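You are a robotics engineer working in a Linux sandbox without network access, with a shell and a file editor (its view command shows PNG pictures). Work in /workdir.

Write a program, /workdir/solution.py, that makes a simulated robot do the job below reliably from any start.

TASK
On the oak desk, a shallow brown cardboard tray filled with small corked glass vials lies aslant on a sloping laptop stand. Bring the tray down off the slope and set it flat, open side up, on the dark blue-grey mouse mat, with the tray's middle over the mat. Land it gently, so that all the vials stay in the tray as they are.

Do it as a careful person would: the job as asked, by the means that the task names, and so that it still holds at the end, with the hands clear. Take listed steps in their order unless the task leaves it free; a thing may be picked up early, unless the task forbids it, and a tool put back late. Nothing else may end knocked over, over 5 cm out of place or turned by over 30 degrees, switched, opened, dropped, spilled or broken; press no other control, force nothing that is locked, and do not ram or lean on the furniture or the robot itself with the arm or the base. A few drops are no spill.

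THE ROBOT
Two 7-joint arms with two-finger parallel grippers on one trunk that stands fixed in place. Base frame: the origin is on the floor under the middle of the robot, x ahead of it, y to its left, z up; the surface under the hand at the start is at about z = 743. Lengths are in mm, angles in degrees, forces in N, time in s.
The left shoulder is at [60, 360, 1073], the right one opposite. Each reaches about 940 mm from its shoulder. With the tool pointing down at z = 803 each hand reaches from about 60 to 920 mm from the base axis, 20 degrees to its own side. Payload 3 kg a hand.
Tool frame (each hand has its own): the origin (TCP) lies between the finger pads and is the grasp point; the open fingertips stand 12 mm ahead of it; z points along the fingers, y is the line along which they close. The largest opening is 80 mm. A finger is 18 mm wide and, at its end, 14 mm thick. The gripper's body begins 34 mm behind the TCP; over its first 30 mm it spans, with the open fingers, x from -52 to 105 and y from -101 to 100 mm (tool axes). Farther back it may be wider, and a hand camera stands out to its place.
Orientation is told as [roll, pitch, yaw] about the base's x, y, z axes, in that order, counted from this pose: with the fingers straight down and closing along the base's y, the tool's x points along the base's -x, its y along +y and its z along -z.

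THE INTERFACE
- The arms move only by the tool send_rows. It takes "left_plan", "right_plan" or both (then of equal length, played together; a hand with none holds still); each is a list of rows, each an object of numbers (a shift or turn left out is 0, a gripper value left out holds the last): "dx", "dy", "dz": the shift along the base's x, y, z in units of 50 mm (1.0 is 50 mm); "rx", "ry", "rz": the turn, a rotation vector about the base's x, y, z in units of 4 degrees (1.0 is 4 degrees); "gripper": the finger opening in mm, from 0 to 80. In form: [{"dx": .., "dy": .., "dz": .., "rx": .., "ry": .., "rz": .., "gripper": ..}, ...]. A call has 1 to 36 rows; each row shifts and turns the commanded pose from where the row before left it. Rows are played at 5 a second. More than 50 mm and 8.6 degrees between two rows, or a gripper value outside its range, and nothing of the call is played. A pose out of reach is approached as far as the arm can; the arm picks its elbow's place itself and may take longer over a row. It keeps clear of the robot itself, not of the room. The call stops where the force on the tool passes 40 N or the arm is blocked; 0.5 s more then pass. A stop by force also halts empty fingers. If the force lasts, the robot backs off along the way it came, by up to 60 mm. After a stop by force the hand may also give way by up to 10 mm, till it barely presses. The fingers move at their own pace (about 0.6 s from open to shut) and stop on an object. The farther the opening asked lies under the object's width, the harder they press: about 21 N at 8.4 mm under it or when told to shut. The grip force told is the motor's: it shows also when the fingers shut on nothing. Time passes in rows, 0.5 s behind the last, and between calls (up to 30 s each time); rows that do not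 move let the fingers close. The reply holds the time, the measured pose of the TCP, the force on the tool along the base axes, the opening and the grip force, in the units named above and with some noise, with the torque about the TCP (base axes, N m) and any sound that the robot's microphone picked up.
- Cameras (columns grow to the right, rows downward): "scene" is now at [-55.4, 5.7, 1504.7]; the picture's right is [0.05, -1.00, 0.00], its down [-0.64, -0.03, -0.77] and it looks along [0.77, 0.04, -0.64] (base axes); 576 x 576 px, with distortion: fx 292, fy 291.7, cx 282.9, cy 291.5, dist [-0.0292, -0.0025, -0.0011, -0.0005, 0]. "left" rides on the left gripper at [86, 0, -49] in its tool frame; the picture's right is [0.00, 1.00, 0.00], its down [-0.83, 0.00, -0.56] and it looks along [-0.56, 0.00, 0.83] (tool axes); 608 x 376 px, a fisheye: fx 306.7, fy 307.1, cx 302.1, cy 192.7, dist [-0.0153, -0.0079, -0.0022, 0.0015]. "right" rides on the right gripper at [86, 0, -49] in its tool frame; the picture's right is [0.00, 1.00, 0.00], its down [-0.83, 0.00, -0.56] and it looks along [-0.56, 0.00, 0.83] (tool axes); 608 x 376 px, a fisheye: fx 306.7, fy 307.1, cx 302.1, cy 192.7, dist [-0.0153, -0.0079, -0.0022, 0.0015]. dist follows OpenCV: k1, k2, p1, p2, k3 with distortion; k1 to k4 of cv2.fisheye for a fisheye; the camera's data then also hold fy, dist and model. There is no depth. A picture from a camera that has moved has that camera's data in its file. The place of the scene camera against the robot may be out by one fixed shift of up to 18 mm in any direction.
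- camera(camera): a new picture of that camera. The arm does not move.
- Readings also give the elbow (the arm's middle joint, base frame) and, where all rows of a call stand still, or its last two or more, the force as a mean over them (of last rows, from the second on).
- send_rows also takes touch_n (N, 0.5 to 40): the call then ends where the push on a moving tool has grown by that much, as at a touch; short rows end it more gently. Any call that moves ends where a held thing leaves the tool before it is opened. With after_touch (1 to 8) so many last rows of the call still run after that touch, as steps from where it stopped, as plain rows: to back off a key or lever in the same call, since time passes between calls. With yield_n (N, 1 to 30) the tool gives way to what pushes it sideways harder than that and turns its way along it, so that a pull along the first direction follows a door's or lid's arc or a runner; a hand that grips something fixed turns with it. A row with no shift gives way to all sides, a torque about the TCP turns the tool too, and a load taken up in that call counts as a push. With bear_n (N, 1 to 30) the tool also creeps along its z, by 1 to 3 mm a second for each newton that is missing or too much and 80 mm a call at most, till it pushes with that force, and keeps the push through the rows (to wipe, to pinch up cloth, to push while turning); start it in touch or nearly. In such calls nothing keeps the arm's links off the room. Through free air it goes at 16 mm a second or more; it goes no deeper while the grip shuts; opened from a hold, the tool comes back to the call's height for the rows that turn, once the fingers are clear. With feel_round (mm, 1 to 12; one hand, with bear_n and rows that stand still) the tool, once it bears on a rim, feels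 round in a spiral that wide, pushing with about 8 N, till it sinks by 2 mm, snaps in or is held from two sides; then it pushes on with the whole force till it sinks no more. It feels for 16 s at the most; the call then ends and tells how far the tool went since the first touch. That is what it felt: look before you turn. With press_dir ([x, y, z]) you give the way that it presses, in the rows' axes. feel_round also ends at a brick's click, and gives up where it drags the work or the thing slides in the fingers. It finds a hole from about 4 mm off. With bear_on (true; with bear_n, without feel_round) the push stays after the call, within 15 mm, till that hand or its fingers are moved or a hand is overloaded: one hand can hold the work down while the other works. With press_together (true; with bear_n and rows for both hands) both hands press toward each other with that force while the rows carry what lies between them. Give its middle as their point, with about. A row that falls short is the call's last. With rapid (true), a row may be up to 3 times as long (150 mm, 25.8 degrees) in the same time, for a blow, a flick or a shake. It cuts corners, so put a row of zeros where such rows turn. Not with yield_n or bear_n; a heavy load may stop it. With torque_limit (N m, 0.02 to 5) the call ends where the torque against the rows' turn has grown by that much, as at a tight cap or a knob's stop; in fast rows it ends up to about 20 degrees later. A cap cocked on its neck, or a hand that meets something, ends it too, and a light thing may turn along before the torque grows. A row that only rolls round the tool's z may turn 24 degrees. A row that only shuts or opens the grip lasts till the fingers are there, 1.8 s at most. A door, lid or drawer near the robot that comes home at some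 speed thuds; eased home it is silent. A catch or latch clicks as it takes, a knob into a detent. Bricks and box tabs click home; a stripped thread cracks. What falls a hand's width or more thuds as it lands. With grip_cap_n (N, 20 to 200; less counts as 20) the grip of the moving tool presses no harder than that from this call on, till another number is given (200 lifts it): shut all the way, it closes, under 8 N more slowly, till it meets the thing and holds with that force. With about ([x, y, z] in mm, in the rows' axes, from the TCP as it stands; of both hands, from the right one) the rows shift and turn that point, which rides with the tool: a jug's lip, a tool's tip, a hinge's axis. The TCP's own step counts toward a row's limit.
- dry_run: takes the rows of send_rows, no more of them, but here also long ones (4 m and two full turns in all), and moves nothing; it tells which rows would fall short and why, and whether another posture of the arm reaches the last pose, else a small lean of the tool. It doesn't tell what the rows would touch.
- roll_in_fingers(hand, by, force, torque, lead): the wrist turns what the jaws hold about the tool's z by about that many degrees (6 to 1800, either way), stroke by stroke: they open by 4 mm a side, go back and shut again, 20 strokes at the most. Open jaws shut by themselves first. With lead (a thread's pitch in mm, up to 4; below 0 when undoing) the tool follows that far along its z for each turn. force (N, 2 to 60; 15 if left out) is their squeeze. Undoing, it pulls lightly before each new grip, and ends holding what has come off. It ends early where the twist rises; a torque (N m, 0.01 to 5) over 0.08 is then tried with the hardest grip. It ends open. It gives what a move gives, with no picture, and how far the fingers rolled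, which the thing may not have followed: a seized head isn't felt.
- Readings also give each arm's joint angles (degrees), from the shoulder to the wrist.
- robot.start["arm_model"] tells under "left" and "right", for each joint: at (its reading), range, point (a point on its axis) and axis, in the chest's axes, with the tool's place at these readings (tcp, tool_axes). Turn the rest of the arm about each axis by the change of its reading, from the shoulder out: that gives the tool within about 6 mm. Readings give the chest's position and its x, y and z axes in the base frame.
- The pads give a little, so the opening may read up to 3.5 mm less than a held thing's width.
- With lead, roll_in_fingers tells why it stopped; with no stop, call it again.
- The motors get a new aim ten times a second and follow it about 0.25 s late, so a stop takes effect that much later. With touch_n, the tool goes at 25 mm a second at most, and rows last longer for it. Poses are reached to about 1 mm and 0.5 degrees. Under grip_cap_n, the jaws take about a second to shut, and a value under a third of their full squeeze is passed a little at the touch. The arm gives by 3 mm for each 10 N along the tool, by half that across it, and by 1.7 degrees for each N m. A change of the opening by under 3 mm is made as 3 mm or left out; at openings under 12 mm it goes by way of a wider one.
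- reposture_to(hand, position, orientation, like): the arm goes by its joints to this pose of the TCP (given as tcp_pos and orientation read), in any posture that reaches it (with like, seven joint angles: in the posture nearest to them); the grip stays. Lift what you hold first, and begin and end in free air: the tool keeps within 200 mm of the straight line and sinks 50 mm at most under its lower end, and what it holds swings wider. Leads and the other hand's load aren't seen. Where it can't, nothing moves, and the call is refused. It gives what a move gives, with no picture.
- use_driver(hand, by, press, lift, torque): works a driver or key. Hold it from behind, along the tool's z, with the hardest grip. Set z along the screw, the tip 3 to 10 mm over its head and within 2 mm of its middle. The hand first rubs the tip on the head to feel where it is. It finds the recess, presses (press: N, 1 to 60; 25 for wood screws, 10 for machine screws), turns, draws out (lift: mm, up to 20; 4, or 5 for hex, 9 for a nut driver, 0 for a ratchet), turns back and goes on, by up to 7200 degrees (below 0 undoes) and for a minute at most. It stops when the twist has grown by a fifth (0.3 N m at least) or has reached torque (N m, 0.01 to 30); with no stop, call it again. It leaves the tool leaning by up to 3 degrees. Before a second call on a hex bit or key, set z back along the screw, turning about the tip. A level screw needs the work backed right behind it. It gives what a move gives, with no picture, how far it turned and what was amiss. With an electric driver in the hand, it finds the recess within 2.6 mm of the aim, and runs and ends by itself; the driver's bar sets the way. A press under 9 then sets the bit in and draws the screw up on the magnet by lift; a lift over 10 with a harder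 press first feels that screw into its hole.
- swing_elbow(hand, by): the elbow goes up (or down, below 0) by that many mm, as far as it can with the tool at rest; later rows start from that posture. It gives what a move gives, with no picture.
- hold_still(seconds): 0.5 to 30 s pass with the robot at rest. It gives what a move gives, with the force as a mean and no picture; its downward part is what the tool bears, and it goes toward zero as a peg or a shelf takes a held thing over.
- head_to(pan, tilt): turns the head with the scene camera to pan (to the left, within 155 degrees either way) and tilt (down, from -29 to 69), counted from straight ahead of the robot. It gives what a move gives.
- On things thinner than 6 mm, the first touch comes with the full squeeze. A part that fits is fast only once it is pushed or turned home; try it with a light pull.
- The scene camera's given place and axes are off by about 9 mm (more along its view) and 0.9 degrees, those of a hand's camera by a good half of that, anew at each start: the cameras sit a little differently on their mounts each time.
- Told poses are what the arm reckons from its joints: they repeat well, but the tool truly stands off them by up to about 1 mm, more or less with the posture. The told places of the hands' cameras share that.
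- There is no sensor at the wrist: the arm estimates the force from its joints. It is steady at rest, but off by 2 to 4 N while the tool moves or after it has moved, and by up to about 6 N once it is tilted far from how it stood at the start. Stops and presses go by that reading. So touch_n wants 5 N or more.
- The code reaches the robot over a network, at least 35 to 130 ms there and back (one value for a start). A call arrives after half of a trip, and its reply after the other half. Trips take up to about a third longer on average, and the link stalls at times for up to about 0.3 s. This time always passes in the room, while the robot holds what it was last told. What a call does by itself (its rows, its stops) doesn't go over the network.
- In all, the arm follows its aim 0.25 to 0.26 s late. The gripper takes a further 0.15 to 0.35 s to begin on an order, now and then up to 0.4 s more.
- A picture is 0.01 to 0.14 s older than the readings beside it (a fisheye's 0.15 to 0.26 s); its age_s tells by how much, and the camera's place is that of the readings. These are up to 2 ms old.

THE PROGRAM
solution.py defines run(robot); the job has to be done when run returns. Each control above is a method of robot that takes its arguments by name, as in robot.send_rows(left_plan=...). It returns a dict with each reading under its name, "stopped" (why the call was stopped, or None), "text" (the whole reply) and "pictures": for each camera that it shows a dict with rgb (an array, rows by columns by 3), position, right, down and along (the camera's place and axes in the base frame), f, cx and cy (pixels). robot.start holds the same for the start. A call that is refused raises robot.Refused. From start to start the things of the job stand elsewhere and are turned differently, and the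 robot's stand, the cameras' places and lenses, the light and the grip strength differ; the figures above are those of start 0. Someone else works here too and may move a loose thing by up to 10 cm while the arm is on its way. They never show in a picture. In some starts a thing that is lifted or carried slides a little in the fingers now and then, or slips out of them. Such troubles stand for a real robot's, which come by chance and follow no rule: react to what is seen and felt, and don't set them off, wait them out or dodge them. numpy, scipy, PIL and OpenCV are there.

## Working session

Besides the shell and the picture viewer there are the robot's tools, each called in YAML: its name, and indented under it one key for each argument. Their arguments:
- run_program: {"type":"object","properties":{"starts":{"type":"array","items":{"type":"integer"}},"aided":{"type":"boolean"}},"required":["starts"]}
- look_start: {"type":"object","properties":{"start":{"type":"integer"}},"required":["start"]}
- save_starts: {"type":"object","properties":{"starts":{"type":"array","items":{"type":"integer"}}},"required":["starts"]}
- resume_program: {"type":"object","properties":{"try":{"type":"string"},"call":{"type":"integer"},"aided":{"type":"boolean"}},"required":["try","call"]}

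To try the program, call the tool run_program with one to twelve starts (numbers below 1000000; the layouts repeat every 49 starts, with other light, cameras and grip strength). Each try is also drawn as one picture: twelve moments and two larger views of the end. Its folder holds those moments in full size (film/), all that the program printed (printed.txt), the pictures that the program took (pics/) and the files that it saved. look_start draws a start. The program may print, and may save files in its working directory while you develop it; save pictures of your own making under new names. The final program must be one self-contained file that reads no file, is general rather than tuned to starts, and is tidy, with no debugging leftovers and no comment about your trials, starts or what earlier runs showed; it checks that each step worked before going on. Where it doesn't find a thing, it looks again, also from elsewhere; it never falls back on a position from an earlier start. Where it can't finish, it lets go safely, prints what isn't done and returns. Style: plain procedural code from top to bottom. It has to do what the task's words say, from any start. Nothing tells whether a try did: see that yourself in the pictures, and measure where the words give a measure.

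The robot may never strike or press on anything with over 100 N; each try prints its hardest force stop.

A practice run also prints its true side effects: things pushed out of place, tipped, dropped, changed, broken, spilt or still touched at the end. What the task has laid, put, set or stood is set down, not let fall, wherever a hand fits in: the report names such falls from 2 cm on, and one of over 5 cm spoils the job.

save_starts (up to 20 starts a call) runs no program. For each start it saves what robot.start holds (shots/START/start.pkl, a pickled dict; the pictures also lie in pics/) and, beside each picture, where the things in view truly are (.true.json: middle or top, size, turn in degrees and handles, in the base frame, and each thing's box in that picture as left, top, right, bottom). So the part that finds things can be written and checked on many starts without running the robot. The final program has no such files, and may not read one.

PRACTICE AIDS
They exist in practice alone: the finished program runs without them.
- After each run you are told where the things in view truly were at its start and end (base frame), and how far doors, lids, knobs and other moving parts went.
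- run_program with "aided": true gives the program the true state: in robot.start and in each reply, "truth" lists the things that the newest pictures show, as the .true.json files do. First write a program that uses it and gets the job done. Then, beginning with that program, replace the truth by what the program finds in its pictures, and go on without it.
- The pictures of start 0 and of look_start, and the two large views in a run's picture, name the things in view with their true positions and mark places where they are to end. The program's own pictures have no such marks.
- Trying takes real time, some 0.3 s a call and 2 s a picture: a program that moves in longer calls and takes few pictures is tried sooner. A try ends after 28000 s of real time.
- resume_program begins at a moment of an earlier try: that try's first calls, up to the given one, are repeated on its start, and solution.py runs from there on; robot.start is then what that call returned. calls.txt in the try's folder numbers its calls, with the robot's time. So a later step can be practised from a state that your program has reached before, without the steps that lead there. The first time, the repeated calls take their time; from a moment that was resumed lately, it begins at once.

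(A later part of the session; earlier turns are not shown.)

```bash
    """Size of a change of log colour; a change of hue counts more than one of light."""
    a, b, c = np.moveaxis(change, -1, 0)
    return np.sqrt(np.maximum(5 * (a * a + b * b + c * c) / 3 - 4 * ((a + b + c) / 3) ** 2, 0))


def model_edges(x, pic, thing):
    """Edges that face the camera, as (side, start, end, sign of the step in light going out).

    A point is three shares of the thing's size and an offset in mm.
    """
    centre, axes = tray_pose(x)
    eye = (camera_pose(x, pic)[0] - centre) @ axes
    edges = []
    for side, out in enumerate(np.array([[1., 0, 0], [0, 1, 0], [-1, 0, 0], [0, -1, 0]])):
        lines = [(0, 0, 1)]
        if thing == 'tray':
            beyond = eye @ out - abs(out) @ x[SIZE] / 2
            lines = [(0, 0, 0), (WALL, 0, int('tool' in pic))]
            lines += [(0, 1, 0)] * int(beyond > .12 * eye[2])
            lines += [(WALL, 1, -1)] * int(beyond < -WALL - .12 * eye[2])
        for inset, low, sign in lines:
            start, end = (np.r_[out / 2 + k * np.cross(UP, out) - UP * low, inset * (UP * low - out)]
                          for k in (-.48, .48))
            edges.append((side, start, end, sign))
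    return edges


def model_points(x, thing, marks):
    if thing == 'mat':
        return x[9:12] + marks[..., :3] * [x[13], x[14], 0] @ turn(UP * x[12]).T
    centre, axes = tray_pose(x)
    return centre + (marks[..., :3] * x[SIZE] + marks[..., 3:]) @ axes.T


def edge_pieces(x, pic, thing):
    """Cut the edges in view into pieces: for each its side, how it moves with x, and the edges across it."""
    marks, sides, signs = [], [], []
    share = np.linspace(0, 1, 150)
    for side, start, end, sign in model_edges(x, pic, thing):
        points = model_points(x, thing, start + share[:, None] * (end - start))
        pixels = project(x, pic, points)
        seen = in_picture(pic, pixels) & ~behind_fingers(x, pic, points)
        if thing == 'mat':
            seen &= ~behind_tray(x, pic, points)
        run = np.r_[0, np.cumsum(np.linalg.norm(np.diff(pixels, axis=0), axis=1) * seen[1:] * seen[:-1])]
        count = int(run[-1] / (40 if 'tool' in pic else 24) + .5)
        at = np.interp(np.linspace(0, run[-1], 12 * count + 2)[1:-1], run, share)
        marks += list((start + at[:, None] * (end - start)).reshape(count, 12, 6))
        sides += [side] * count
        signs += [sign] * count
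    if not marks:
        return np.zeros(0), np.zeros((0, len(x))), np.zeros((0, len(OFFSETS)))
    marks = np.array(marks)
    pixels, *nudged = [project(y, pic, model_points(y, thing, marks)) for y in [x, *(x + .01 * np.eye(len(x)))]]
    normals = np.gradient(pixels, axis=1)[..., ::-1] * [-1, 1]
    normals /= np.linalg.norm(normals, axis=-1, keepdims=True)
    slopes = ((np.array(nudged) - pixels) * normals).sum(-1).mean(-1).T / .01
    grid = pixels[:, :, None] + normals[:, :, None] * OFFSETS[:, None]
    change = np.gradient(sample(pic['tones'], grid), .5, axis=2) * in_picture(pic, grid)[..., None]
    change = np.sort(change, axis=1)[:, 3:9].mean(1)
    if thing == 'mat':
        strength = np.maximum(change[..., 0] - change[..., 2], 0) / 2
    else:
        strength = edge_strength(change) * np.where(change.mean(-1) * np.c_[signs] < 0, .5, 1)
    peak = (strength > np.roll(strength, 1, 1)) & (strength >= np.roll(strength, -1, 1))
    return np.array(sides), slopes, peak * strength ** 2 / (strength ** 2 + CONTRAST ** 2)


def settle(slopes, peaks, prior, tries=60):
    """The step, in spreads about prior, that lays most pieces on edges; annealed from many beginnings.

    Returns the step, its information matrix and how well each piece then matches.
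    """
    widths = [8, 5.5, 4, 2.8, 2, 1.4, 1, .8]
    bells = [np.exp(-(OFFSETS[:, None] - OFFSETS) ** 2 / (2 * width ** 2)) for width in widths]
    tables = [(width, peaks @ bell + 1e-6, peaks * OFFSETS @ bell) for width, bell in zip(widths, bells)]
    merit = np.minimum(gaussian_filter1d(peaks, 1.6, axis=1) * 4, 1)
    rows, unit = np.arange(len(peaks)), np.eye(len(prior))

    def columns(steps):
        return np.clip(np.rint((steps @ slopes.T - OFFSETS[0]) * 2), 0, len(OFFSETS) - 1).astype(int)

    top = None
    for first in (0, 2, 3, 4, 2, 3, 4):
        noise = dice.normal(size=(tries, len(prior)))
        if top is None:
            steps = noise * np.linspace(0, 1, tries)[:, None]
        else:
            stiff = unit + slopes.T @ slopes * len(prior) / len(rows) / (2 * widths[first]) ** 2
            steps = top[1] + noise @ np.linalg.cholesky(np.linalg.inv(stiff)).T
        for width, mass, moment in tables[first:]:
            for _ in range(3):
                at = rows, columns(steps)
                weights = 2 * mass[at] / (mass[at] + .3) / width ** 2
                information = (slopes.T * weights[:, None]) @ slopes + unit
                pull = (weights * moment[at] / mass[at]) @ slopes + prior
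                steps = np.linalg.solve(information, pull[..., None])[..., 0]
        match = merit[rows, columns(steps)]
        scores = 2 * match.sum(1) - ((steps - prior) ** 2).sum(1) / 2
        i = scores.argmax()
        if top is None or scores[i] > top[0]:
            top = scores[i], steps[i], information[i], match[i]
    return top[1:]


def fit(guess, cov, pics):
    """Fit the vector to the pictures. Returns it, its covariance and, by thing, picture and side, the matches."""
    root, x = np.linalg.cholesky(cov), guess.copy()
    views = [(thing, i) for thing in ('tray', 'mat') for i in range(len(pics))]
    for _ in range(3):
        sides, slopes, peaks = zip(*[edge_pieces(x, pics[i], thing) for thing, i in views])
        if not sum(map(len, sides)):
            raise Trouble('neither the tray nor the mat is in view')
        step, information, match = settle(np.vstack(slopes) @ root, np.vstack(peaks), np.linalg.solve(root, guess - x))
        x = x + root @ step
    matches = {'tray': [], 'mat': []}
    for (thing, _), side, part in zip(views, sides, np.split(match, np.cumsum([len(s) for s in sides]))):
        matches[thing].append([part[side == k] for k in range(4)])
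    return x, root @ np.linalg.inv(information) @ root.T, matches


def quality(matches):
    """Mean match of all pieces in these pictures."""
    pieces = np.concatenate([side for sides in matches for side in sides])
    return pieces.sum() / (len(pieces) + 1)


def loosened(mm, degrees):
    """The covariance, given that the tray may have shifted and turned by about so much."""
    return world['cov'] + np.diag(np.r_[[mm] * 3, [degrees] * 3, 1, 1, .3, 2, 2, .5, .5, 0, 0, np.zeros(18)] ** 2)


def track(pics, mm, degrees):
    """Update the tray's pose from pictures that show it about where it should be."""
    x, cov, matches = fit(world['x'], loosened(mm, degrees), pics)
    if quality(matches['tray']) < .5:
        raise Trouble('the tray is not where it was')
    world.update(x=x, cov=cov)


def track_mat(pics):
    """Follow the mat if another place explains its edges clearly better."""
    x, cov = world['x'], loosened(1, .2)
    wide = cov + np.diag(np.r_[np.zeros(9), 15, 15, 0, 3, np.zeros(20)] ** 2)
    fits = [fit(x, cov, pics)]
    fits += [fit(guess, wide, pics) for pic in pics for _, guess in mat_guesses(x, pic, x[9:12], 130)[:2]]
    found = [sum(side.sum() for sides in matches['mat'] for side in sides) for _, _, matches in fits]
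    if max(found) > 1.3 * found[0] + 3:
        world.update(zip(('x', 'cov'), fits[np.argmax(found)]))


# ---------------------------------------------------------------- arm motion

def shoulder(robot, hand):
    return np.array(robot.start['chest position']) + robot.start['arm_model'][hand]['point'][1]


def stretch(robot, hand, tcp, axes):
    """Distance from the shoulder to the wrist, which lies 207 mm behind the TCP and 88 mm to its side."""
    span = tcp - 207 * axes[:, 2] - shoulder(robot, hand)
    along = span @ axes[:, 2]
    return np.hypot(along, np.linalg.norm(span - along * axes[:, 2]) - 88)


def heading(robot, hand, tcp, axes):
    """The tool's yaw, unwound to the last joint's range, and how far that is from the range's middle."""
    span = tcp - shoulder(robot, hand)
    middle = np.degrees(np.arctan2(span[1], span[0])) + (-45 if hand == 'left' else 45)
    twist = (np.degrees(np.arctan2(-axes[0, 1], axes[1, 1])) - middle + 180) % 360 - 180
    return middle + twist, abs(twist)


def eased(count):
    return (1 - np.cos(np.linspace(0, np.pi, int(np.ceil(count)) + 1))) / 2


def play(robot, paths, opening=None, **options):
    """Send each hand along its list of poses, and check that it got there."""
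    plans = {}
    for hand, path in paths.items():
        steps = [np.r_[(b[0] - a[0]) / 50, turn_between(a[1], b[1]) / 4] for a, b in zip(path, path[1:])]
        plans[hand] = [dict(zip(('dx', 'dy', 'dz', 'rx', 'ry', 'rz'), map(float, step)))
                       for step in steps + [np.zeros(6)] * 2]
        if opening is not None:
            plans[hand][0]['gripper'] = opening
    for i in range(0, len(plans[hand]), 36):
        now.update(robot.send_rows(**{h + '_plan': rows[i:i + 36] for h, rows in plans.items()}, **options))
        if now['stopped']:
            raise Trouble('a move was stopped: %s' % now['stopped'])
    for hand, path in paths.items():
        tcp, axes = tool_pose(hand)
        if np.linalg.norm(tcp - path[-1][0]) > 8 or np.linalg.norm(turn_between(axes, path[-1][1])) > 4:
            raise Trouble('the %s hand fell short' % hand)


def move(robot, goals, pace=30, **options):
    """Move empty hands in straight lines, turning the way that the last joint allows."""
    legs, count = {}, 1
    for hand, (goal, goal_axes) in goals.items():
        tcp, axes = tool_pose(hand)
        spin = heading(robot, hand, goal, goal_axes)[0] - heading(robot, hand, tcp, axes)[0]
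        lean = turn_between(turn(UP * spin) @ axes, goal_axes)
        legs[hand] = tcp, axes, goal - tcp, spin, lean
        count = max(count, np.linalg.norm(goal - tcp) / pace, (abs(spin) + np.linalg.norm(lean)) / 5.3)
    play(robot, {hand: [(tcp + shift * u, turn(lean * u) @ turn(UP * spin * u) @ axes) for u in eased(count)]
                 for hand, (tcp, axes, shift, spin, lean) in legs.items()}, **options)


def park(robot, hands):
    move(robot, {hand: (PARK[hand], TOOL_DOWN) for hand in hands}, opening=80)


def view_pose(robot, hand, target):
    """A pose above the desk from which the hand's camera looks at target."""
    foot = shoulder(robot, hand) * [1, 1, 0]
    way = target * [1, 1, 0] - foot
    far = np.linalg.norm(way)
    way /= far
    eye = foot + way * np.clip(far - 200, 330, 620) + UP * (world['x'][11] + 440)
    lean = np.degrees(np.arctan2((target - eye) @ way, eye[2] - target[2])) - 30
    axes = turn(np.cross(way, UP) * lean) @ turn(UP * np.degrees(np.arctan2(way[1], way[0]))) @ TOOL_DOWN
    return eye - axes @ HAND_CAMERA, axes


def has_wall(hand):
    return 2 < now[hand + '_opening'] < 7 and now[hand + '_grasp_force'] > 8


def carry(robot, shift, spin=np.zeros(3), pace=12, **options):
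    """Shift the held tray, and turn it about its middle."""
    centre, axes = tray_pose(world['x'])
    count = np.clip(max(np.linalg.norm(shift) / pace, np.linalg.norm(spin) / 1.2), 2, 34)
    before = {hand: tool_pose(hand) for hand in holding}
    try:
        play(robot, {hand: [(centre + shift * u + turn(spin * u) @ (tcp - centre), turn(spin * u) @ tool)
                            for u in eased(count)] for hand, (tcp, tool) in before.items()}, **options)
    finally:
        turned = turn(np.mean([turn_between(before[h][1], tool_pose(h)[1]) for h in before], 0))
        centre = np.mean([tool_pose(h)[0] + turned @ (centre - before[h][0]) for h in before], 0)
        world['x'][TRAY] = np.r_[centre, Rotation.from_matrix(turned @ axes).as_euler('xyz', degrees=True)]
    if not all(map(has_wall, holding)):
        raise Trouble('the tray slipped from a hand')


# ---------------------------------------------------------------- planning

def grip_pose(tray, grip):
    """Tool pose for a grip: the wall, the place along it, and the way along it that the camera stands."""
    (centre, axes), (wall, at, way), size = tray, grip, world['x'][SIZE]
    if wall == 'side':
        spot, run = [(size[0] - WALL) / 2, at, -BITE], axes[:, 1] * way
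    else:
        spot, run = [at, (WALL - size[1]) / 2, -BITE], axes[:, 0] * way
    return centre + axes @ spot, np.column_stack([run, np.cross(run, axes[:, 2]), -axes[:, 2]])


def grips_for(robot, hand):
    """The grips for carrying, best first: near the ends of the walls there are no vials and the load is balanced."""
    x = world['x']
    if hand == 'right':
        return [('side', at, 1) for at in np.arange(x[7] / 2 - 80, 25, -10)]
    twist = heading(robot, hand, *grip_pose((x[9:12], tray_pose(x)[1]), ('low', 0, 1)))
    start = heading(robot, hand, *grip_pose(tray_pose(x), ('low', 0, 1)))
    way = 1 if max(twist[1], start[1]) < 152 and abs(twist[0] - start[0]) < 90 else -1
    return [('low', at, way) for at in np.arange(80 - 30 * way - x[6] / 2, -15, 15)]


def in_reach(robot, hand, tray, grips, spare=0):
    return [grip for grip in grips
            if NEAR_REACH < stretch(robot, hand, *grip_pose(tray, grip)) < FAR_REACH - spare]


def pull_for(robot, hand):
    """The shortest pull along the stand that gives this hand a good grip; the far edge stays on the stand."""
    centre, axes = tray_pose(world['x'])
    way = axes[:, 0] - axes[:, 1] * (.16 if hand == 'left' else 0)
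    most = world['x'][6] / 2 + 80 - (centre - world['rest'][0]) @ axes[:, 0]
    for far in np.linspace(0, max(most, 0), 25):
        if in_reach(robot, hand, (centre + way * far, axes), grips_for(robot, hand)[:2], spare=10):
            break
    return way * far


def landing(robot):
    """Middle of the rim and spin of the tray for a landing near the mat's middle, in reach and clear of all else."""
    x = world['x']
    (centre, axes), size = tray_pose(x), x[SIZE]
    rest, desk = world['rest'][0], turn(UP * world['rest'][2])
    on_stand = rest[2] - x[11] > 80
    stand = rest + rectangle(size - [50, 60, 0]) @ desk.T if on_stand else np.zeros((0, 3))
    things = np.vstack([stand, world['clutter']])
    held = [(hand, (tool_pose(hand)[0] - centre) @ axes, axes.T @ tool_pose(hand)[1]) for hand in holding]
    options = []
    for spin in range(-30, 31, 5):
        sloping = axes @ turn(UP * spin)
        level = turn(levelling(sloping)) @ sloping
        for offset in np.indices((21, 21)).reshape(2, -1).T * 10 - 100:
            goal = x[9:12] + desk @ [*offset, size[2]]
            faults = [40 - depth_inside(goal, x[9:12], turn(UP * x[12]), x[MAT_SIZE]),
                      depth_inside(things, goal, level, size).max(initial=-99) + 18,
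                      ROBOT_FRONT + 18 - (goal[0] - abs(level[0, :2]) @ size[:2] / 2)]
            for hand, spot, tool in held:
                for middle, lie in ((goal, level), (above(goal), sloping)):
                    far = stretch(robot, hand, middle + lie @ spot, lie @ tool)
                    twist = heading(robot, hand, middle + lie @ spot, lie @ tool)[1]
                    faults += [NEAR_REACH - far, far - FAR_REACH, 3 * (twist - 157)]
            options.append((np.hypot(*offset) + 1.2 * abs(spin) + 8 * max(0, *faults), goal, spin))
    return min(options, key=lambda option: option[0])[1:]


def levelling(axes):
    """The least turn that makes the tray level."""
    pivot = np.cross(axes[:, 2], UP)
    return pivot / (np.linalg.norm(pivot) + 1e-9) * np.degrees(np.arccos(min(axes[2, 2], 1)))


def above(goal):
    """The point over goal in the plane of the tray's rim."""
    centre, axes = tray_pose(world['x'])
    return goal + UP * ((centre - goal) @ axes[:, 2]) / axes[2, 2]


# ---------------------------------------------------------------- steps of the job

def survey(robot, fingers):
    """With the hands out of the way, find the mat and the tray, then look closer with each hand."""
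    park(robot, HANDS)
    scene = picture(robot, 'scene')
    score, x = mat_guesses(NOMINAL, scene, np.array([600, 0, NOMINAL[11]]), 550)[0]
    if score < 4.5:
        raise Trouble('the mat is not in view')
    wood, grey = wood_and_grey(x, scene, scene['red'])
    guesses = [guess for _, guess in tray_guesses(x, scene, wood, grey)]
    world['x'], pics = guesses[0], [scene]
    for hand in HANDS:
        move(robot, {hand: view_pose(robot, hand, guesses[0][:3])})
        pics.append(picture(robot, hand))
        park(robot, [hand])
        fingers[hand].append(pics[-1])
        shift = camera_shift(fingers[hand][-3:])
        for guess in guesses:
            guess[MOUNT[hand]][:3] = shift
    x, cov, matches = max((fit(guess, np.diag(SPREAD ** 2), pics) for guess in guesses[:4]),
                          key=lambda result: quality(result[2]['tray']))
    if min(quality([sides]) for sides in matches['tray'][1:]) < .5:
        raise Trouble('the tray was not found')
    world.update(x=x, cov=cov, rest=(*tray_pose(x), x[5]), clutter=clutter_behind_mat(x, scene))


def take(robot, hand, grips, doubt=1):
    """Pinch a wall at the first of these grips that is in reach, correcting by the hand's camera on the way down."""
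    for height, opening, mm, degrees in ((140, 80, 4 * doubt, .8 * doubt), (45, GAP, 1.5, .3), (0, GAP, 0, 0)):
        tray = tray_pose(world['x'])
        grips = in_reach(robot, hand, tray, grips, spare=0 if height else -6)
        if not grips:
            raise Trouble('the tray is out of reach of the %s hand' % hand)
        tcp, axes = grip_pose(tray, grips[0])
        if not height:
            move(robot, {hand: (tcp, axes)}, pace=6, touch_n=8)
            break
        inward = (shoulder(robot, hand) - tcp) * [1, 1, 0] * (.035 if height > 100 else 0)
        move(robot, {hand: (tcp - axes[:, 2] * height + inward, axes)}, opening=opening)
        track([picture(robot, hand)], mm, degrees)
    now.update(robot.send_rows(**{hand + '_plan': [{'gripper': 0}]}))
    if not has_wall(hand):
        raise Trouble('the %s hand did not get the wall' % hand)
    holding[hand] = grips[0]


def let_go(robot, hands):
    """Open just enough, and draw the fingers straight up out of the tray."""
    now.update(robot.send_rows(**{hand + '_plan': [{'gripper': GAP}] for hand in hands}))
    goals = {}
    for hand in hands:
        holding.pop(hand, None)
        tcp, axes = tool_pose(hand)
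        goals[hand] = tcp - axes[:, 2] * 70, axes
    move(robot, goals, pace=12)
    move(robot, {hand: (tcp + UP * 80 + (shoulder(robot, hand) - tcp) * [.04, .04, 0], axes)
                 for hand, (tcp, axes) in goals.items()})


def pull(robot, other):
    """Ease the held wall up and draw the tray along the stand, if the other hand needs that."""
    if in_reach(robot, other, tray_pose(world['x']), grips_for(robot, other)[:4]):
        return
    shift = pull_for(robot, other)
    carry(robot, tray_pose(world['x'])[1][:, 2] * 5)
    carry(robot, shift)


def take_with_both_hands(robot):
    if 'right' not in holding:
        tray = tray_pose(world['x'])
        if not holding and not in_reach(robot, 'right', tray, grips_for(robot, 'right')):
            first = grips_for(robot, 'right')[0][1] - 185
            take(robot, 'left', [('side', at, -1) for at in np.arange(first, first - 60, -10)])
            pull(robot, 'right')
        take(robot, 'right', grips_for(robot, 'right'), doubt=1 + len(holding))
    if 'left' in holding and holding['left'][0] == 'side':
        let_go(robot, ['left'])
    if 'left' not in holding:
        pull(robot, 'left')
        take(robot, 'left', grips_for(robot, 'left'), doubt=2)


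def feel_down(robot, most):
    """Lower each holding hand in small steps until the tray bears it."""
    free = {hand: now[hand + '_ft_force'][2] for hand in holding}
    going = list(holding)
    for _ in range(int(most / 1.5)):
        play(robot, {hand: [tool_pose(hand), (tool_pose(hand)[0] - UP * 1.5, tool_pose(hand)[1])] for hand in going})
        going = [hand for hand in holding if now[hand + '_ft_force'][2] - free[hand] < 6.5]
        if not going:
            return
    raise Trouble('the tray did not touch down')


def bring_to_mat(robot):
    """Lift the tray, carry it over the mat in its own plane, level it on the way down and land it."""
    track_mat([picture(robot, 'scene'), picture(robot, 'right')])
    carry(robot, UP * 18)
    for _ in range(3):
        goal, spin = landing(robot)
        centre, axes = tray_pose(world['x'])
        mat = world['x'][9:12].copy()
        carry(robot, above(goal) - centre, axes[:, 2] * spin)
        pics = [picture(robot, camera) for camera in ('scene', 'right', 'left')]
        track(pics[1:], 4, 1.5)
        track_mat(pics[:2])
        if np.linalg.norm(world['x'][9:12] - mat) < 15:
            break
    centre, axes = tray_pose(world['x'])
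    carry(robot, goal + UP * 12 - centre, levelling(axes), pace=7)
    feel_down(robot, 30)


def is_on_mat():
    x = world['x']
    centre, axes = tray_pose(x)
    return (np.linalg.norm(levelling(axes)) < 3 and abs(centre[2] - x[8] - x[11]) < 12
            and depth_inside(centre, x[9:12], turn(UP * x[12]), x[MAT_SIZE]) > 15)


def run(robot):
    now.update(robot.start)
    fingers = {hand: [prepare(robot.start['pictures'][hand], hand)] for hand in HANDS}
    survey(robot, fingers)
    take_with_both_hands(robot)
    bring_to_mat(robot)
    world['x'][2] = world['x'][11] + world['x'][8]
    let_go(robot, HANDS)
    track([picture(robot, hand) for hand in HANDS], 4, 1.5)
    park(robot, HANDS)
    print('The tray is on the mat.' if is_on_mat() else 'Not done')
E
cat > dev_tail.py <<'E'


# ======================================================== development logging
import pickle, time, traceback
_LOG = []; _TR = {}
np.set_printoptions(precision=1, suppress=True, linewidth=200)
class _Spy:
    def __init__(s, r): s.r = r; s.start = r.start; s.Refused = r.Refused; s.note(r.start)
    def note(s, q):
        if q.get('truth'):
            _TR['all'] = q['truth']; _TR.update({t['name']: t for t in q['truth']})
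    def __getattr__(s, k):
        f = getattr(s.r, k)
        def g(*a, **kw):
            q = f(*a, **kw)
            if isinstance(q, dict): s.note(q)
            return q
        return g
def _err():
    t = _TR.get('cardboard tray'); m = _TR.get('mouse mat'); x = world['x']
    if not t: return ''
    c, T = tray_pose(x); d = (c - T[:, 2] * x[8] / 2 - t['centre']) @ T
    return 'e%s y%.0f s%s m%s' % (np.round(d).astype(int), (x[5] - t['yaw'] + 180) % 360 - 180, np.round(x[SIZE] - t['size']).astype(int), np.round(x[9:12] - m['centre'] - UP * 1.5).astype(int) if m else '')
_picture = picture
def picture(robot, camera):
    p = _picture(robot, camera)
    _LOG.append(dict({k: v for k, v in p.items() if k not in ('tones', 'red')}, truth=_TR.get('all'), t=now['t'], x=world['x'].copy() if 'x' in world else None, cov=world.get('cov'), holding=dict(holding)))
    return p
_Q = []
_fit = fit
def fit(*a):
    r = _fit(*a); _Q.append(r); return r
_OUT = []
def _say(*a): _OUT.append(' '.join(map(str, a)))
def _wrap(name, after):
    f = globals()[name]
    def g(*a, **kw):
        _Q.clear()
        try: r = f(*a, **kw)
        except Trouble as e:
            _say('!', name, 't%.0f' % now['t'], e, [['%.2f' % quality([s]) for s in q[2]['tray']] for q in _Q]); raise
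        _say(name, 't%.0f' % now['t'], after(r, *a)); return r
    globals()[name] = g
_wrap('survey', lambda r, *a: '%s %s clut%d' % (_err(), [['%.2f' % quality([s]) for s in q[2]['tray']] for q in _Q], len(world['clutter'])))
_wrap('track', lambda r, *a: '%s q%.2f sides %s tilt %s' % (_err(), quality(_Q[-1][2]['tray']), [[round(float(s.mean()), 1) if len(s) > 2 else '-' for s in p] for p in _Q[-1][2]['tray']], world['x'][3:5]))
_wrap('track_mat', lambda r, *a: '%s %s' % (_err(), [round(float(sum(s.sum() for p in q[2]['mat'] for s in p))) for q in _Q]))
_wrap('take', lambda r, robot, hand, *a: '%s %s o%.1f/%.0f F%s' % (hand, [v if isinstance(v, str) else int(v) for v in holding[hand]], now[hand + '_opening'], now[hand + '_grasp_force'], np.array(now[hand + '_ft_force'])))
_wrap('pull_for', lambda r, *a: np.linalg.norm(r).round())
_wrap('landing', lambda r, *a: '%s spin %d' % (((r[0] - world['x'][9:12]) @ turn(UP * world['rest'][2]))[:2], r[1]))
_wrap('feel_down', lambda r, *a: [(round(now[h + '_tcp_pos'][2] - world['x'][11] - world['x'][8] + BITE, 1), round(now[h + '_ft_force'][2]), round(now[h + '_joint angles'][3])) for h in holding])
_run = run
def run(robot):
    spy = _Spy(robot); t = time.time(); first = dict(_TR)
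    try: _run(spy)
    except Exception: _say(traceback.format_exc()); print(traceback.format_exc()[-300:])
    finally:
        _LOG.append(dict(camera='none', start={k: v for k, v in robot.start.items()}, x=world.get('x')))
        pickle.dump(_LOG, open('log.pkl', 'wb')); open('dev.txt', 'w').write('\n'.join(_OUT) + '\n')
        for l in _OUT:
            if l.startswith('!'): print(l[:150])
E
cat > build.sh <<'E'
#!/bin/sh
cd /workdir; cat main.py dev_tail.py > solution.py; python -m py_compile solution.py
E
chmod +x build.sh; ./build.sh
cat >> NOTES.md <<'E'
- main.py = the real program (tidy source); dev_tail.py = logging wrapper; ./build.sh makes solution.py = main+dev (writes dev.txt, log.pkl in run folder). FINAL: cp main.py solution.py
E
cat > t6.py <<'E'
import sys,pickle,glob,time; sys.path.insert(0,'/workdir')
import main; from main import *
from perc import from_truth
from multiprocessing import Pool
cv2.setNumThreads(1)
np.set_printoptions(precision=0,suppress=True,linewidth=200)
def prep(p):
    c=p.get('cam',p.get('camera')); q=prepare(p,'scene'); q['camera']=c; return q
def one(r):
    L=[prep(p) for p in pickle.load(open(r+'/log.pkl','rb'))]; xt=from_truth(L[0]['truth']); t=time.time()
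    sc=L[0]; score,x=mat_guesses(NOMINAL,sc,np.array([600,0,745.]),550)[0]
    wood,grey=wood_and_grey(x,sc,sc['red']); G=tray_guesses(x,sc,wood,grey); t1=time.time()
    o='%s mat %.1f | '%(r[5:],score)+' '.join('%.2f%s'%(s,np.r_[(g-xt)[[0,1,2]],(g[5]-xt[5]+180)%360-180]) for s,g in G[:3])
    pics=[sc,L[1],L[3]]
    for p in pics[1:]:
        sh=camera_shift([p])
        for _,g in G: g[MOUNT[p['camera']]][:3]=sh
    F=[fit(g,np.diag(SPREAD**2),pics) for _,g in G[:4]]
    x,cov,m=max(F,key=lambda f:quality(f[2]['tray']))
    cl=(clutter_behind_mat(x,sc)-x[:3])@turn(UP*x[5])
    return o+'\n   %s %s %.0f/%.0fs clutter %d %s'%([round(float(quality(f[2]['tray'])),2) for f in F],(x-xt)[:12],t1-t,time.time()-t1,len(cl),cl[cl[:,1].argmin(),:2] if len(cl) else '')
if __name__=='__main__':
  with Pool(2) as P: print('\n'.join(P.map(one,sorted(glob.glob('runs/009*')+glob.glob('runs/010*')))))
E
OMP_NUM_THREADS=1 python t6.py
```

```text
009_start10 mat 5.9 | 5.41[-28.   7.   3.  -2.] 5.26[165.  38. -85.  -2.] 5.17[168.  47. -85. -90.]
   [0.74, 0.47, 0.5, 0.45] [-0. -1. -2.  0. -0. -1.  0.  1.  1. -4. -0.  0.] 4/2s clutter 416 [179. 303.]
009_start20 mat 6.7 | 4.82[ 55. -12. -14.   0.] 4.52[ -1. -17. -14.  -4.] 4.44[127.  -2. -14.   8.]
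   [0.7, 0.71, 0.53, 0.33] [  7.  -3.  -6.   0.   0.   0.   5.   4.   1.   2.  -4. -10.] 4/2s clutter 188 [286. 348.]
009_start46 mat 6.1 | 5.31[ -4. -14. -11.   1.] 4.70[-11. -11. -11.  13.] 4.69[218.  -2. -99.  93.]
   [0.69, 0.67, 0.32, 0.67] [ 1.  1. -3. -0. -1. -0.  4.  3.  1.  1. -0. -4.] 4/2s clutter 610 [157. 299.]
010_start10 mat 5.9 | 5.41[-28.   7.   3.  -2.] 5.26[165.  38. -85.  -2.] 5.17[168.  47. -85. -90.]
   [0.74, 0.45, 0.5, 0.46] [-0. -1. -2.  0. -0. -1.  0.  1.  1. -3. -1. -1.] 4/2s clutter 406 [180. 308.]
010_start11 mat 6.9 | 5.13[-18.   0.  -5.   0.] 4.47[-23.  -8.  -5.  12.] 4.45[199.  29. -93.  92.]
   [0.64, 0.64, 0.34, 0.45] [ 1.  2.  1. -0.  0.  0. -0.  1. -0. -1.  3.  1.] 4/2s clutter 826 [103. 257.]
010_start19 mat 7.0 | 5.13[10.  1. -6.  2.] 4.56[192. -12. -94.  98.] 4.43[176. -39. -94.  10.]
   [0.7, 0.37, 0.34, 0.7] [ 3.  1. -4.  0.  0.  0.  3.  4.  1. -1. -0. -6.] 4/2s clutter 76 [173. 311.]
010_start23 mat 6.3 | 5.32[ 17.  -1. -11.   2.] 4.53[ 164. -103.  -99.   94.] 4.48[184. -81. -99. 106.]
   [0.7, 0.37, 0.42, 0.36] [ 3.  2. -2. -0.  0.  0.  2.  1. -0.  2.  2. -5.] 4/2s clutter 784 [91. 63.]
010_start33 mat 6.3 | 4.87[ 19.   1. -12.   0.] 4.35[ 108.   42. -100.   88.] 4.26[-107.   -6.  -12.   88.]
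   [0.66, 0.4, 0.36, 0.65] [  4.  -2.  -4.   0.  -0.  -0.   5.   3.   0.   2.  -4. -10.] 4/2s clutter 78 [171. 313.]
010_start9 mat 7.1 | 5.28[-22.  -1.   1.   1.] 5.01[14. 53.  1. -3.] 4.66[ 35.  86. -87.  97.]
   [0.71, 0.72, 0.43, 0.56] [-1.  1.  1.  0.  0.  1. -1. -1. -0.  4. -3.  0.] 4/2s clutter 179 [140. 299.]
```

run_program:
  starts: [147,180,193,157]
  aided: true

```text
start 147: the program ran to its end; ended at 120 s after 59 calls; force stops 0; side effects: none; picture: runs/011_start147/film.png
truly, at the start (base frame, mm): cardboard tray middle [754.0, 335.0, 853.0], turned -129.0 degrees; mouse mat middle [628.0, 34.0, 744.0], turned -113.0 degrees; desk lamp shade middle [813.0, -250.0, 1057.0], turned to -0.0 degrees (shut -10.0, open 45.0); desk lamp lower arm middle [768.0, -337.0, 928.0], turned to -0.0 degrees (shut -30.0, open 20.0); desk lamp upper arm middle [767.0, -339.0, 1113.0], turned to -0.0 degrees (shut -30.0, open 40.0); desk lamp switch middle [743.0, -278.0, 780.0], turned to -0.0 degrees (shut 0.0, open 50.0); wide monitor power button middle [871.0, -144.0, 859.0], slid to -0.0 (shut 0.0, open 3.0); corked vial middle [608.0, 332.0, 828.0], turned -128.0 degrees; corked vial middle [637.0, 368.0, 828.0], turned -128.0 degrees; corked vial middle [667.0, 405.0, 828.0], turned -133.0 degrees; corked vial middle [648.0, 289.0, 838.0], turned -154.0 degrees; corked vial middle [677.0, 325.0, 838.0], turned -154.0 degrees; corked vial middle [693.0, 447.0, 827.0], turned -131.0 degrees; corked vial middle [704.0, 364.0, 838.0], turned -155.0 degrees; corked vial middle [716.0, 314.0, 845.0], turned -164.0 degrees; corked vial middle [736.0, 397.0, 838.0], turned -155.0 degrees
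truly, at the end (base frame, mm): cardboard tray middle [606.0, 22.0, 765.0], turned -128.0 degrees; mouse mat middle [628.0, 34.0, 744.0], turned -113.0 degrees
truly, parts that move: desk lamp shade turns from -10 (shut) to 45 (open) degrees: -0 at the start, -0 to -0 on the way, -0 at the end; desk lamp lower arm turns from -30 (shut) to 20 (open) degrees: -0 at the start, -0 to -0 on the way, -0 at the end; desk lamp upper arm turns from -30 (shut) to 40 (open) degrees: -0 at the start, -0 to -0 on the way, -0 at the end; desk lamp switch turns from 0 (shut) to 50 (open) degrees: -0 at the start, -0 to -0 on the way, -0 at the end; wide monitor power button slides from 0 (shut) to 3 (open) mm: -0 at the start, -0 to -0 on the way, -0 at the end
The tray is on the mat.

start 180: the program ran to its end; ended at 95 s after 46 calls; force stops 0; side effects: none; picture: runs/011_start180/film.png
truly, at the start (base frame, mm): cardboard tray middle [842.0, -357.0, 865.0], turned -180.0 degrees; mouse mat middle [434.0, -325.0, 756.0], turned 79.0 degrees; desk lamp shade middle [425.0, -771.0, 1069.0], turned to -0.0 degrees (shut -10.0, open 45.0); desk lamp lower arm middle [329.0, -792.0, 940.0], turned to -0.0 degrees (shut -30.0, open 20.0); desk lamp switch middle [359.0, -735.0, 792.0], turned to -0.0 degrees (shut 0.0, open 50.0); corked vial middle [752.0, -271.0, 856.0], turned -179.0 degrees; corked vial middle [736.0, -431.0, 885.0], turned -178.0 degrees; wide monitor power button middle [544.0, -750.0, 871.0], slid to -0.0 (shut 0.0, open 3.0); corked vial middle [737.0, -335.0, 868.0], turned -180.0 degrees; corked vial middle [754.0, -387.0, 877.0], turned -180.0 degrees; corked vial middle [754.0, -459.0, 878.0], turned 173.0 degrees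; corked vial middle [795.0, -276.0, 857.0], turned -178.0 degrees; corked vial middle [768.0, -306.0, 851.0], turned -158.0 degrees
truly, at the end (base frame, mm): cardboard tray middle [432.0, -327.0, 778.0], turned -154.0 degrees; mouse mat middle [434.0, -325.0, 756.0], turned 79.0 degrees; desk lamp upper arm middle [327.0, -792.0, 1125.0], turned to -0.0 degrees (shut -30.0, open 40.0); desk lamp shade middle [425.0, -771.0, 1069.0], turned to -0.0 degrees (shut -10.0, open 45.0)
truly, parts that move: desk lamp shade turns from -10 (shut) to 45 (open) degrees: -0 at the start, -0 to -0 on the way, -0 at the end; desk lamp lower arm turns from -30 (shut) to 20 (open) degrees: -0 at the start, -0 to -0 on the way, -0 at the end; desk lamp switch turns from 0 (shut) to 50 (open) degrees: -0 at the start, -0 to -0 on the way, -0 at the end; wide monitor power button slides from 0 (shut) to 3 (open) mm: -0 at the start, -0 to -0 on the way, -0 at the end; desk lamp upper arm turns from -30 (shut) to 40 (open) degrees: -0 at the start, -0 to -0 on the way, -0 at the end
The tray is on the mat.

start 193: the program ran to its end; ended at 115 s after 57 calls; force stops 0; side effects: none; picture: runs/011_start193/film.png
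truly, at the start (base frame, mm): cardboard tray middle [929.0, 363.0, 864.0], turned -137.0 degrees; mouse mat middle [683.0, 54.0, 755.0], turned 110.0 degrees; desk lamp lower arm middle [846.0, -305.0, 938.0], turned to -0.0 degrees (shut -30.0, open 20.0); desk lamp shade middle [902.0, -225.0, 1068.0], turned to -0.0 degrees (shut -10.0, open 45.0); desk lamp upper arm middle [844.0, -306.0, 1123.0], turned to -0.0 degrees (shut -30.0, open 40.0); desk lamp switch middle [829.0, -243.0, 791.0], turned to -0.0 degrees (shut 0.0, open 50.0); corked vial middle [785.0, 378.0, 839.0], turned -133.0 degrees; desk lamp middle [868.0, -284.0, 778.0], turned -137.0 degrees; inkjet printer power button middle [709.0, -452.0, 818.0], slid to -0.0 (shut 0.0, open 3.0); corked vial middle [823.0, 339.0, 849.0], turned -163.0 degrees; corked vial middle [824.0, 412.0, 839.0], turned -141.0 degrees
truly, at the end (base frame, mm): cardboard tray middle [681.0, 55.0, 777.0], turned -137.0 degrees; mouse mat middle [683.0, 54.0, 755.0], turned 110.0 degrees
truly, parts that move: desk lamp lower arm turns from -30 (shut) to 20 (open) degrees: -0 at the start, -0 to -0 on the way, -0 at the end; desk lamp shade turns from -10 (shut) to 45 (open) degrees: -0 at the start, -0 to -0 on the way, -0 at the end; desk lamp upper arm turns from -30 (shut) to 40 (open) degrees: -0 at the start, -0 to -0 on the way, -0 at the end; desk lamp switch turns from 0 (shut) to 50 (open) degrees: -0 at the start, -0 to -0 on the way, -0 at the end; inkjet printer power button slides from 0 (shut) to 3 (open) mm: -0 at the start, -0 to -0 on the way, -0 at the end
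The tray is on the mat.

start 157: the program ran to its end; ended at 53 s after 20 calls; force stops 0; side effects: vial tray is still touched; vial tray doesn't lie flat; picture: runs/011_start157/film.png
truly, at the start (base frame, mm): cardboard tray middle [728.0, 169.0, 852.0], turned -94.0 degrees; mouse mat middle [753.0, -184.0, 744.0], turned 4.0 degrees; corked vial middle [651.0, 215.0, 844.0], turned -93.0 degrees; corked vial middle [648.0, 170.0, 844.0], turned -93.0 degrees; corked vial middle [655.0, 259.0, 844.0], turned -93.0 degrees; corked vial middle [707.0, 193.0, 854.0], turned -94.0 degrees; corked vial middle [645.0, 126.0, 844.0], turned -93.0 degrees; corked vial middle [711.0, 237.0, 854.0], turned -94.0 degrees; corked vial middle [704.0, 148.0, 854.0], turned -94.0 degrees; corked vial middle [658.0, 303.0, 844.0], turned -93.0 degrees; corked vial middle [714.0, 281.0, 854.0], turned -94.0 degrees; corked vial middle [701.0, 104.0, 854.0], turned -94.0 degrees; corked vial middle [642.0, 81.0, 844.0], turned -93.0 degrees; corked vial middle [761.0, 206.0, 864.0], turned -94.0 degrees; corked vial middle [758.0, 162.0, 864.0], turned -94.0 degrees; corked vial middle [765.0, 251.0, 864.0], turned -94.0 degrees
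truly, at the end (base frame, mm): cardboard tray middle [726.0, 173.0, 851.0], turned -93.0 degrees; mouse mat middle [753.0, -184.0, 744.0], turned 4.0 degrees; corked vial middle [793.0, 56.0, 871.0], turned -89.0 degrees; corked vial middle [750.0, 78.0, 864.0], turned -93.0 degrees; corked vial middle [822.0, 79.0, 865.0], turned -101.0 degrees; corked vial middle [792.0, 102.0, 871.0], turned -78.0 degrees; corked vial middle [697.0, 63.0, 854.0], turned -93.0 degrees; corked vial middle [752.0, 122.0, 863.0], turned -93.0 degrees; corked vial middle [822.0, 126.0, 865.0], turned -100.0 degrees; corked vial middle [699.0, 107.0, 854.0], turned -93.0 degrees; corked vial middle [788.0, 149.0, 869.0], turned -68.0 degrees; corked vial middle [647.0, 217.0, 843.0], turned -93.0 degrees; corked vial middle [650.0, 262.0, 843.0], turned -92.0 degrees; corked vial middle [755.0, 166.0, 863.0], turned -94.0 degrees; corked vial middle [645.0, 173.0, 843.0], turned -92.0 degrees; corked vial middle [652.0, 306.0, 843.0], turned -91.0 degrees
File "solution.py", line 440, in play
    raise Trouble('a move was stopped: %s' % now['stopped'])
<run_path>.Trouble: a move was stopped: stopped in row 6 (left hand): the force on the tool changed by as much as was asked; the commanded pose now lies on the row's line, as far along as the tool got

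! take t53 a move was stopped: stopped in row 6 (left hand): the force on the tool changed by as much as was asked; the commanded pose now lies on the
```

```bash
cd /workdir
for s in 147 180 157; do echo == $s; grep -v '^ \|^Trace' runs/011_start$s/dev.txt | cut -c1-190; done
```

```text
== 147
survey t26 e[-3 -1 -2] y0 s[3 2 0] m[ 2  0 -3] [['0.73', '0.68', '0.69'], ['0.72', '0.69', '0.70'], ['0.74', '0.68', '0.67'], ['0.39', '0.27', '0.28']] clut676
track t32 e[-1 -2  3] y1 s[ 0 -1 -1] m[0 3 0] q0.63 sides [[0.6, 0.7, 0.6, 0.6]] tilt [ 9.8 -0.1]
track t34 e[ 0 -2  5] y0 s[-1 -2 -1] m[0 4 1] q0.68 sides [[0.7, '-', '-', '-']] tilt [ 9.3 -0.4]
take t39 left ['side', -63, -1] o3.9/31 F[0.7 2.1 1.3]
pull_for t39 62.0
track t49 e[ 1 -1  2] y-0 s[ 0 -2 -1] m[-1  0  1] q0.60 sides [[0.7, 0.6, 0.6, 0.5]] tilt [10.7 -1.6]
track t52 e[ 0 -2 -1] y-0 s[ 1 -2 -1] m[0 0 1] q0.62 sides [[0.7, 0.6, '-', '-']] tilt [10.1 -1.4]
take t56 right ['side', 119, 1] o3.9/31 F[-1.2  0.  -0.7]
track t66 e[ 0 -1  2] y0 s[ 1 -2 -1] m[0 0 1] q0.61 sides [['-', '-', 0.7, 0.6]] tilt [10.  -1.1]
track t68 e[-3 -1 -1] y0 s[ 1 -2  0] m[0 0 1] q0.63 sides [['-', '-', 0.3, 0.9]] tilt [10.  -1.1]
take t73 left ['low', -121, 1] o3.6/31 F[0.2 1.2 4. ]
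track_mat t73 e[-4  0 -1] y0 s[ 1 -2  0] m[0 0 1] [17, 18, 10, 18, 10]
landing t76 [ 30. -10.] spin 0
track t83 e[ 6 -1 -4] y-0 s[ 3 -3  0] m[0 0 1] q0.66 sides [[0.5, 0.6, '-', '-'], ['-', '-', '-', 0.9]] tilt [10.4 -0.8]
track_mat t83 e[ 6 -1 -4] y-0 s[ 3 -3  0] m[0 0 1] [0, 1, 0, 0, 0]
feel_down t107 [(np.float64(-0.3), 7, 123), (np.float64(-0.8), 4, 139)]
track t113 e[ 0 -1  2] y0 s[ 1 -3  0] m[0 0 1] q0.85 sides [['-', '-', 0.8, 0.9], [0.9, 0.9, 0.9, '-']] tilt [-0.3 -0.4]
== 180
survey t27 e[-5  0 -5] y0 s[5 2 1] m[ 0 -2 -7] [['0.79', '0.72', '0.72'], ['0.47', '0.28', '0.39'], ['0.58', '0.25', '0.25'], ['0.78', '0.70', '0.71']] clut76
track t34 e[-1 -1 -2] y0 s[4 1 1] m[-3 -1 -3] q0.81 sides [[0.9, 0.8, 0.7, '-']] tilt [10.1 -0.3]
track t36 e[-1 -2 -2] y0 s[4 1 1] m[-3 -1 -2] q0.83 sides [[0.8, 0.9, '-', '-']] tilt [10. -0.]
take t40 right ['side', 144, 1] o3.4/35 F[-2.  -0.8  0.2]
pull_for t40 234.0
track t52 e[ 0  0 -3] y-0 s[4 1 1] m[-3 -1 -2] q0.83 sides [['-', '-', 0.9, 0.8]] tilt [10.2 -0.6]
track t54 e[4 0 1] y-0 s[3 1 0] m[-3 -2 -2] q0.75 sides [['-', '-', 0.6, 0.9]] tilt [10.1  0. ]
take t58 left ['low', -105, 1] o4.1/35 F[ 1.2 -0.8  1.3]
track_mat t58 e[4 0 1] y-0 s[3 1 0] m[-3 -2 -2] [9, 8, 9, 9, 6]
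landing t62 [0. 0.] spin 25
track t67 e[ 0 -1 -1] y1 s[ 2 -1  0] m[-3 -2 -1] q0.77 sides [[0.8, 0.7, '-', '-'], ['-', '-', '-', 0.9]] tilt [ 9.1 -4.5]
track_mat t67 e[ 0 -1 -1] y1 s[ 2 -1  0] m[-3 -2 -1] [2, 2, 1, 0, 0]
feel_down t85 [(np.float64(-0.3), 7, 162), (np.float64(4.2), 6, 121)]
track t90 e[-1  0 -2] y-0 s[ 2 -2  0] m[-3 -2 -1] q0.77 sides [['-', '-', 0.7, 0.9], [0.8, 0.8, 0.8, '-']] tilt [0.2 0.3]
== 157
survey t26 e[ 4 -4 -2] y0 s[6 8 1] m[-5 -6  0] [['0.75', '0.74', '0.65'], ['0.43', '0.32', '0.00'], ['0.32', '0.28', '0.00'], ['0.56', '0.42', '0.36']] clut378
track t37 e[-5 -1  2] y0 s[1 1 0] m[4 4 7] q0.62 sides [[0.6, '-', 0.6, 0.7]] tilt [10.  -0.4]
track t39 e[-4 -1  3] y0 s[0 0 0] m[7 6 9] q0.87 sides [[0.9, '-', '-', '-']] tilt [10.2 -0.6]
take t43 right ['side', 68, 1] o3.6/42 F[1.7 1.2 1.7]
track t48 e[-6 -4  6] y0 s[1 0 0] m[7 6 9] q0.81 sides [[0.7, '-', 0.7, 1.0]] tilt [10.4 -0.1]
track t50 e[-6 -4  4] y0 s[1 1 0] m[7 6 9] q0.56 sides [['-', '-', 0.7, 0.6]] tilt [10.6 -1.1]
! take t53 a move was stopped: stopped in row 6 (left hand): the force on the tool changed by as much as was asked; the commanded pose now lies on the row's line, as far along as the tool go
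<run_path>.Trouble: a move was stopped: stopped in row 6 (left hand): the force on the tool changed by as much as was asked; the commanded pose now lies on the row's line, as far along as th
```

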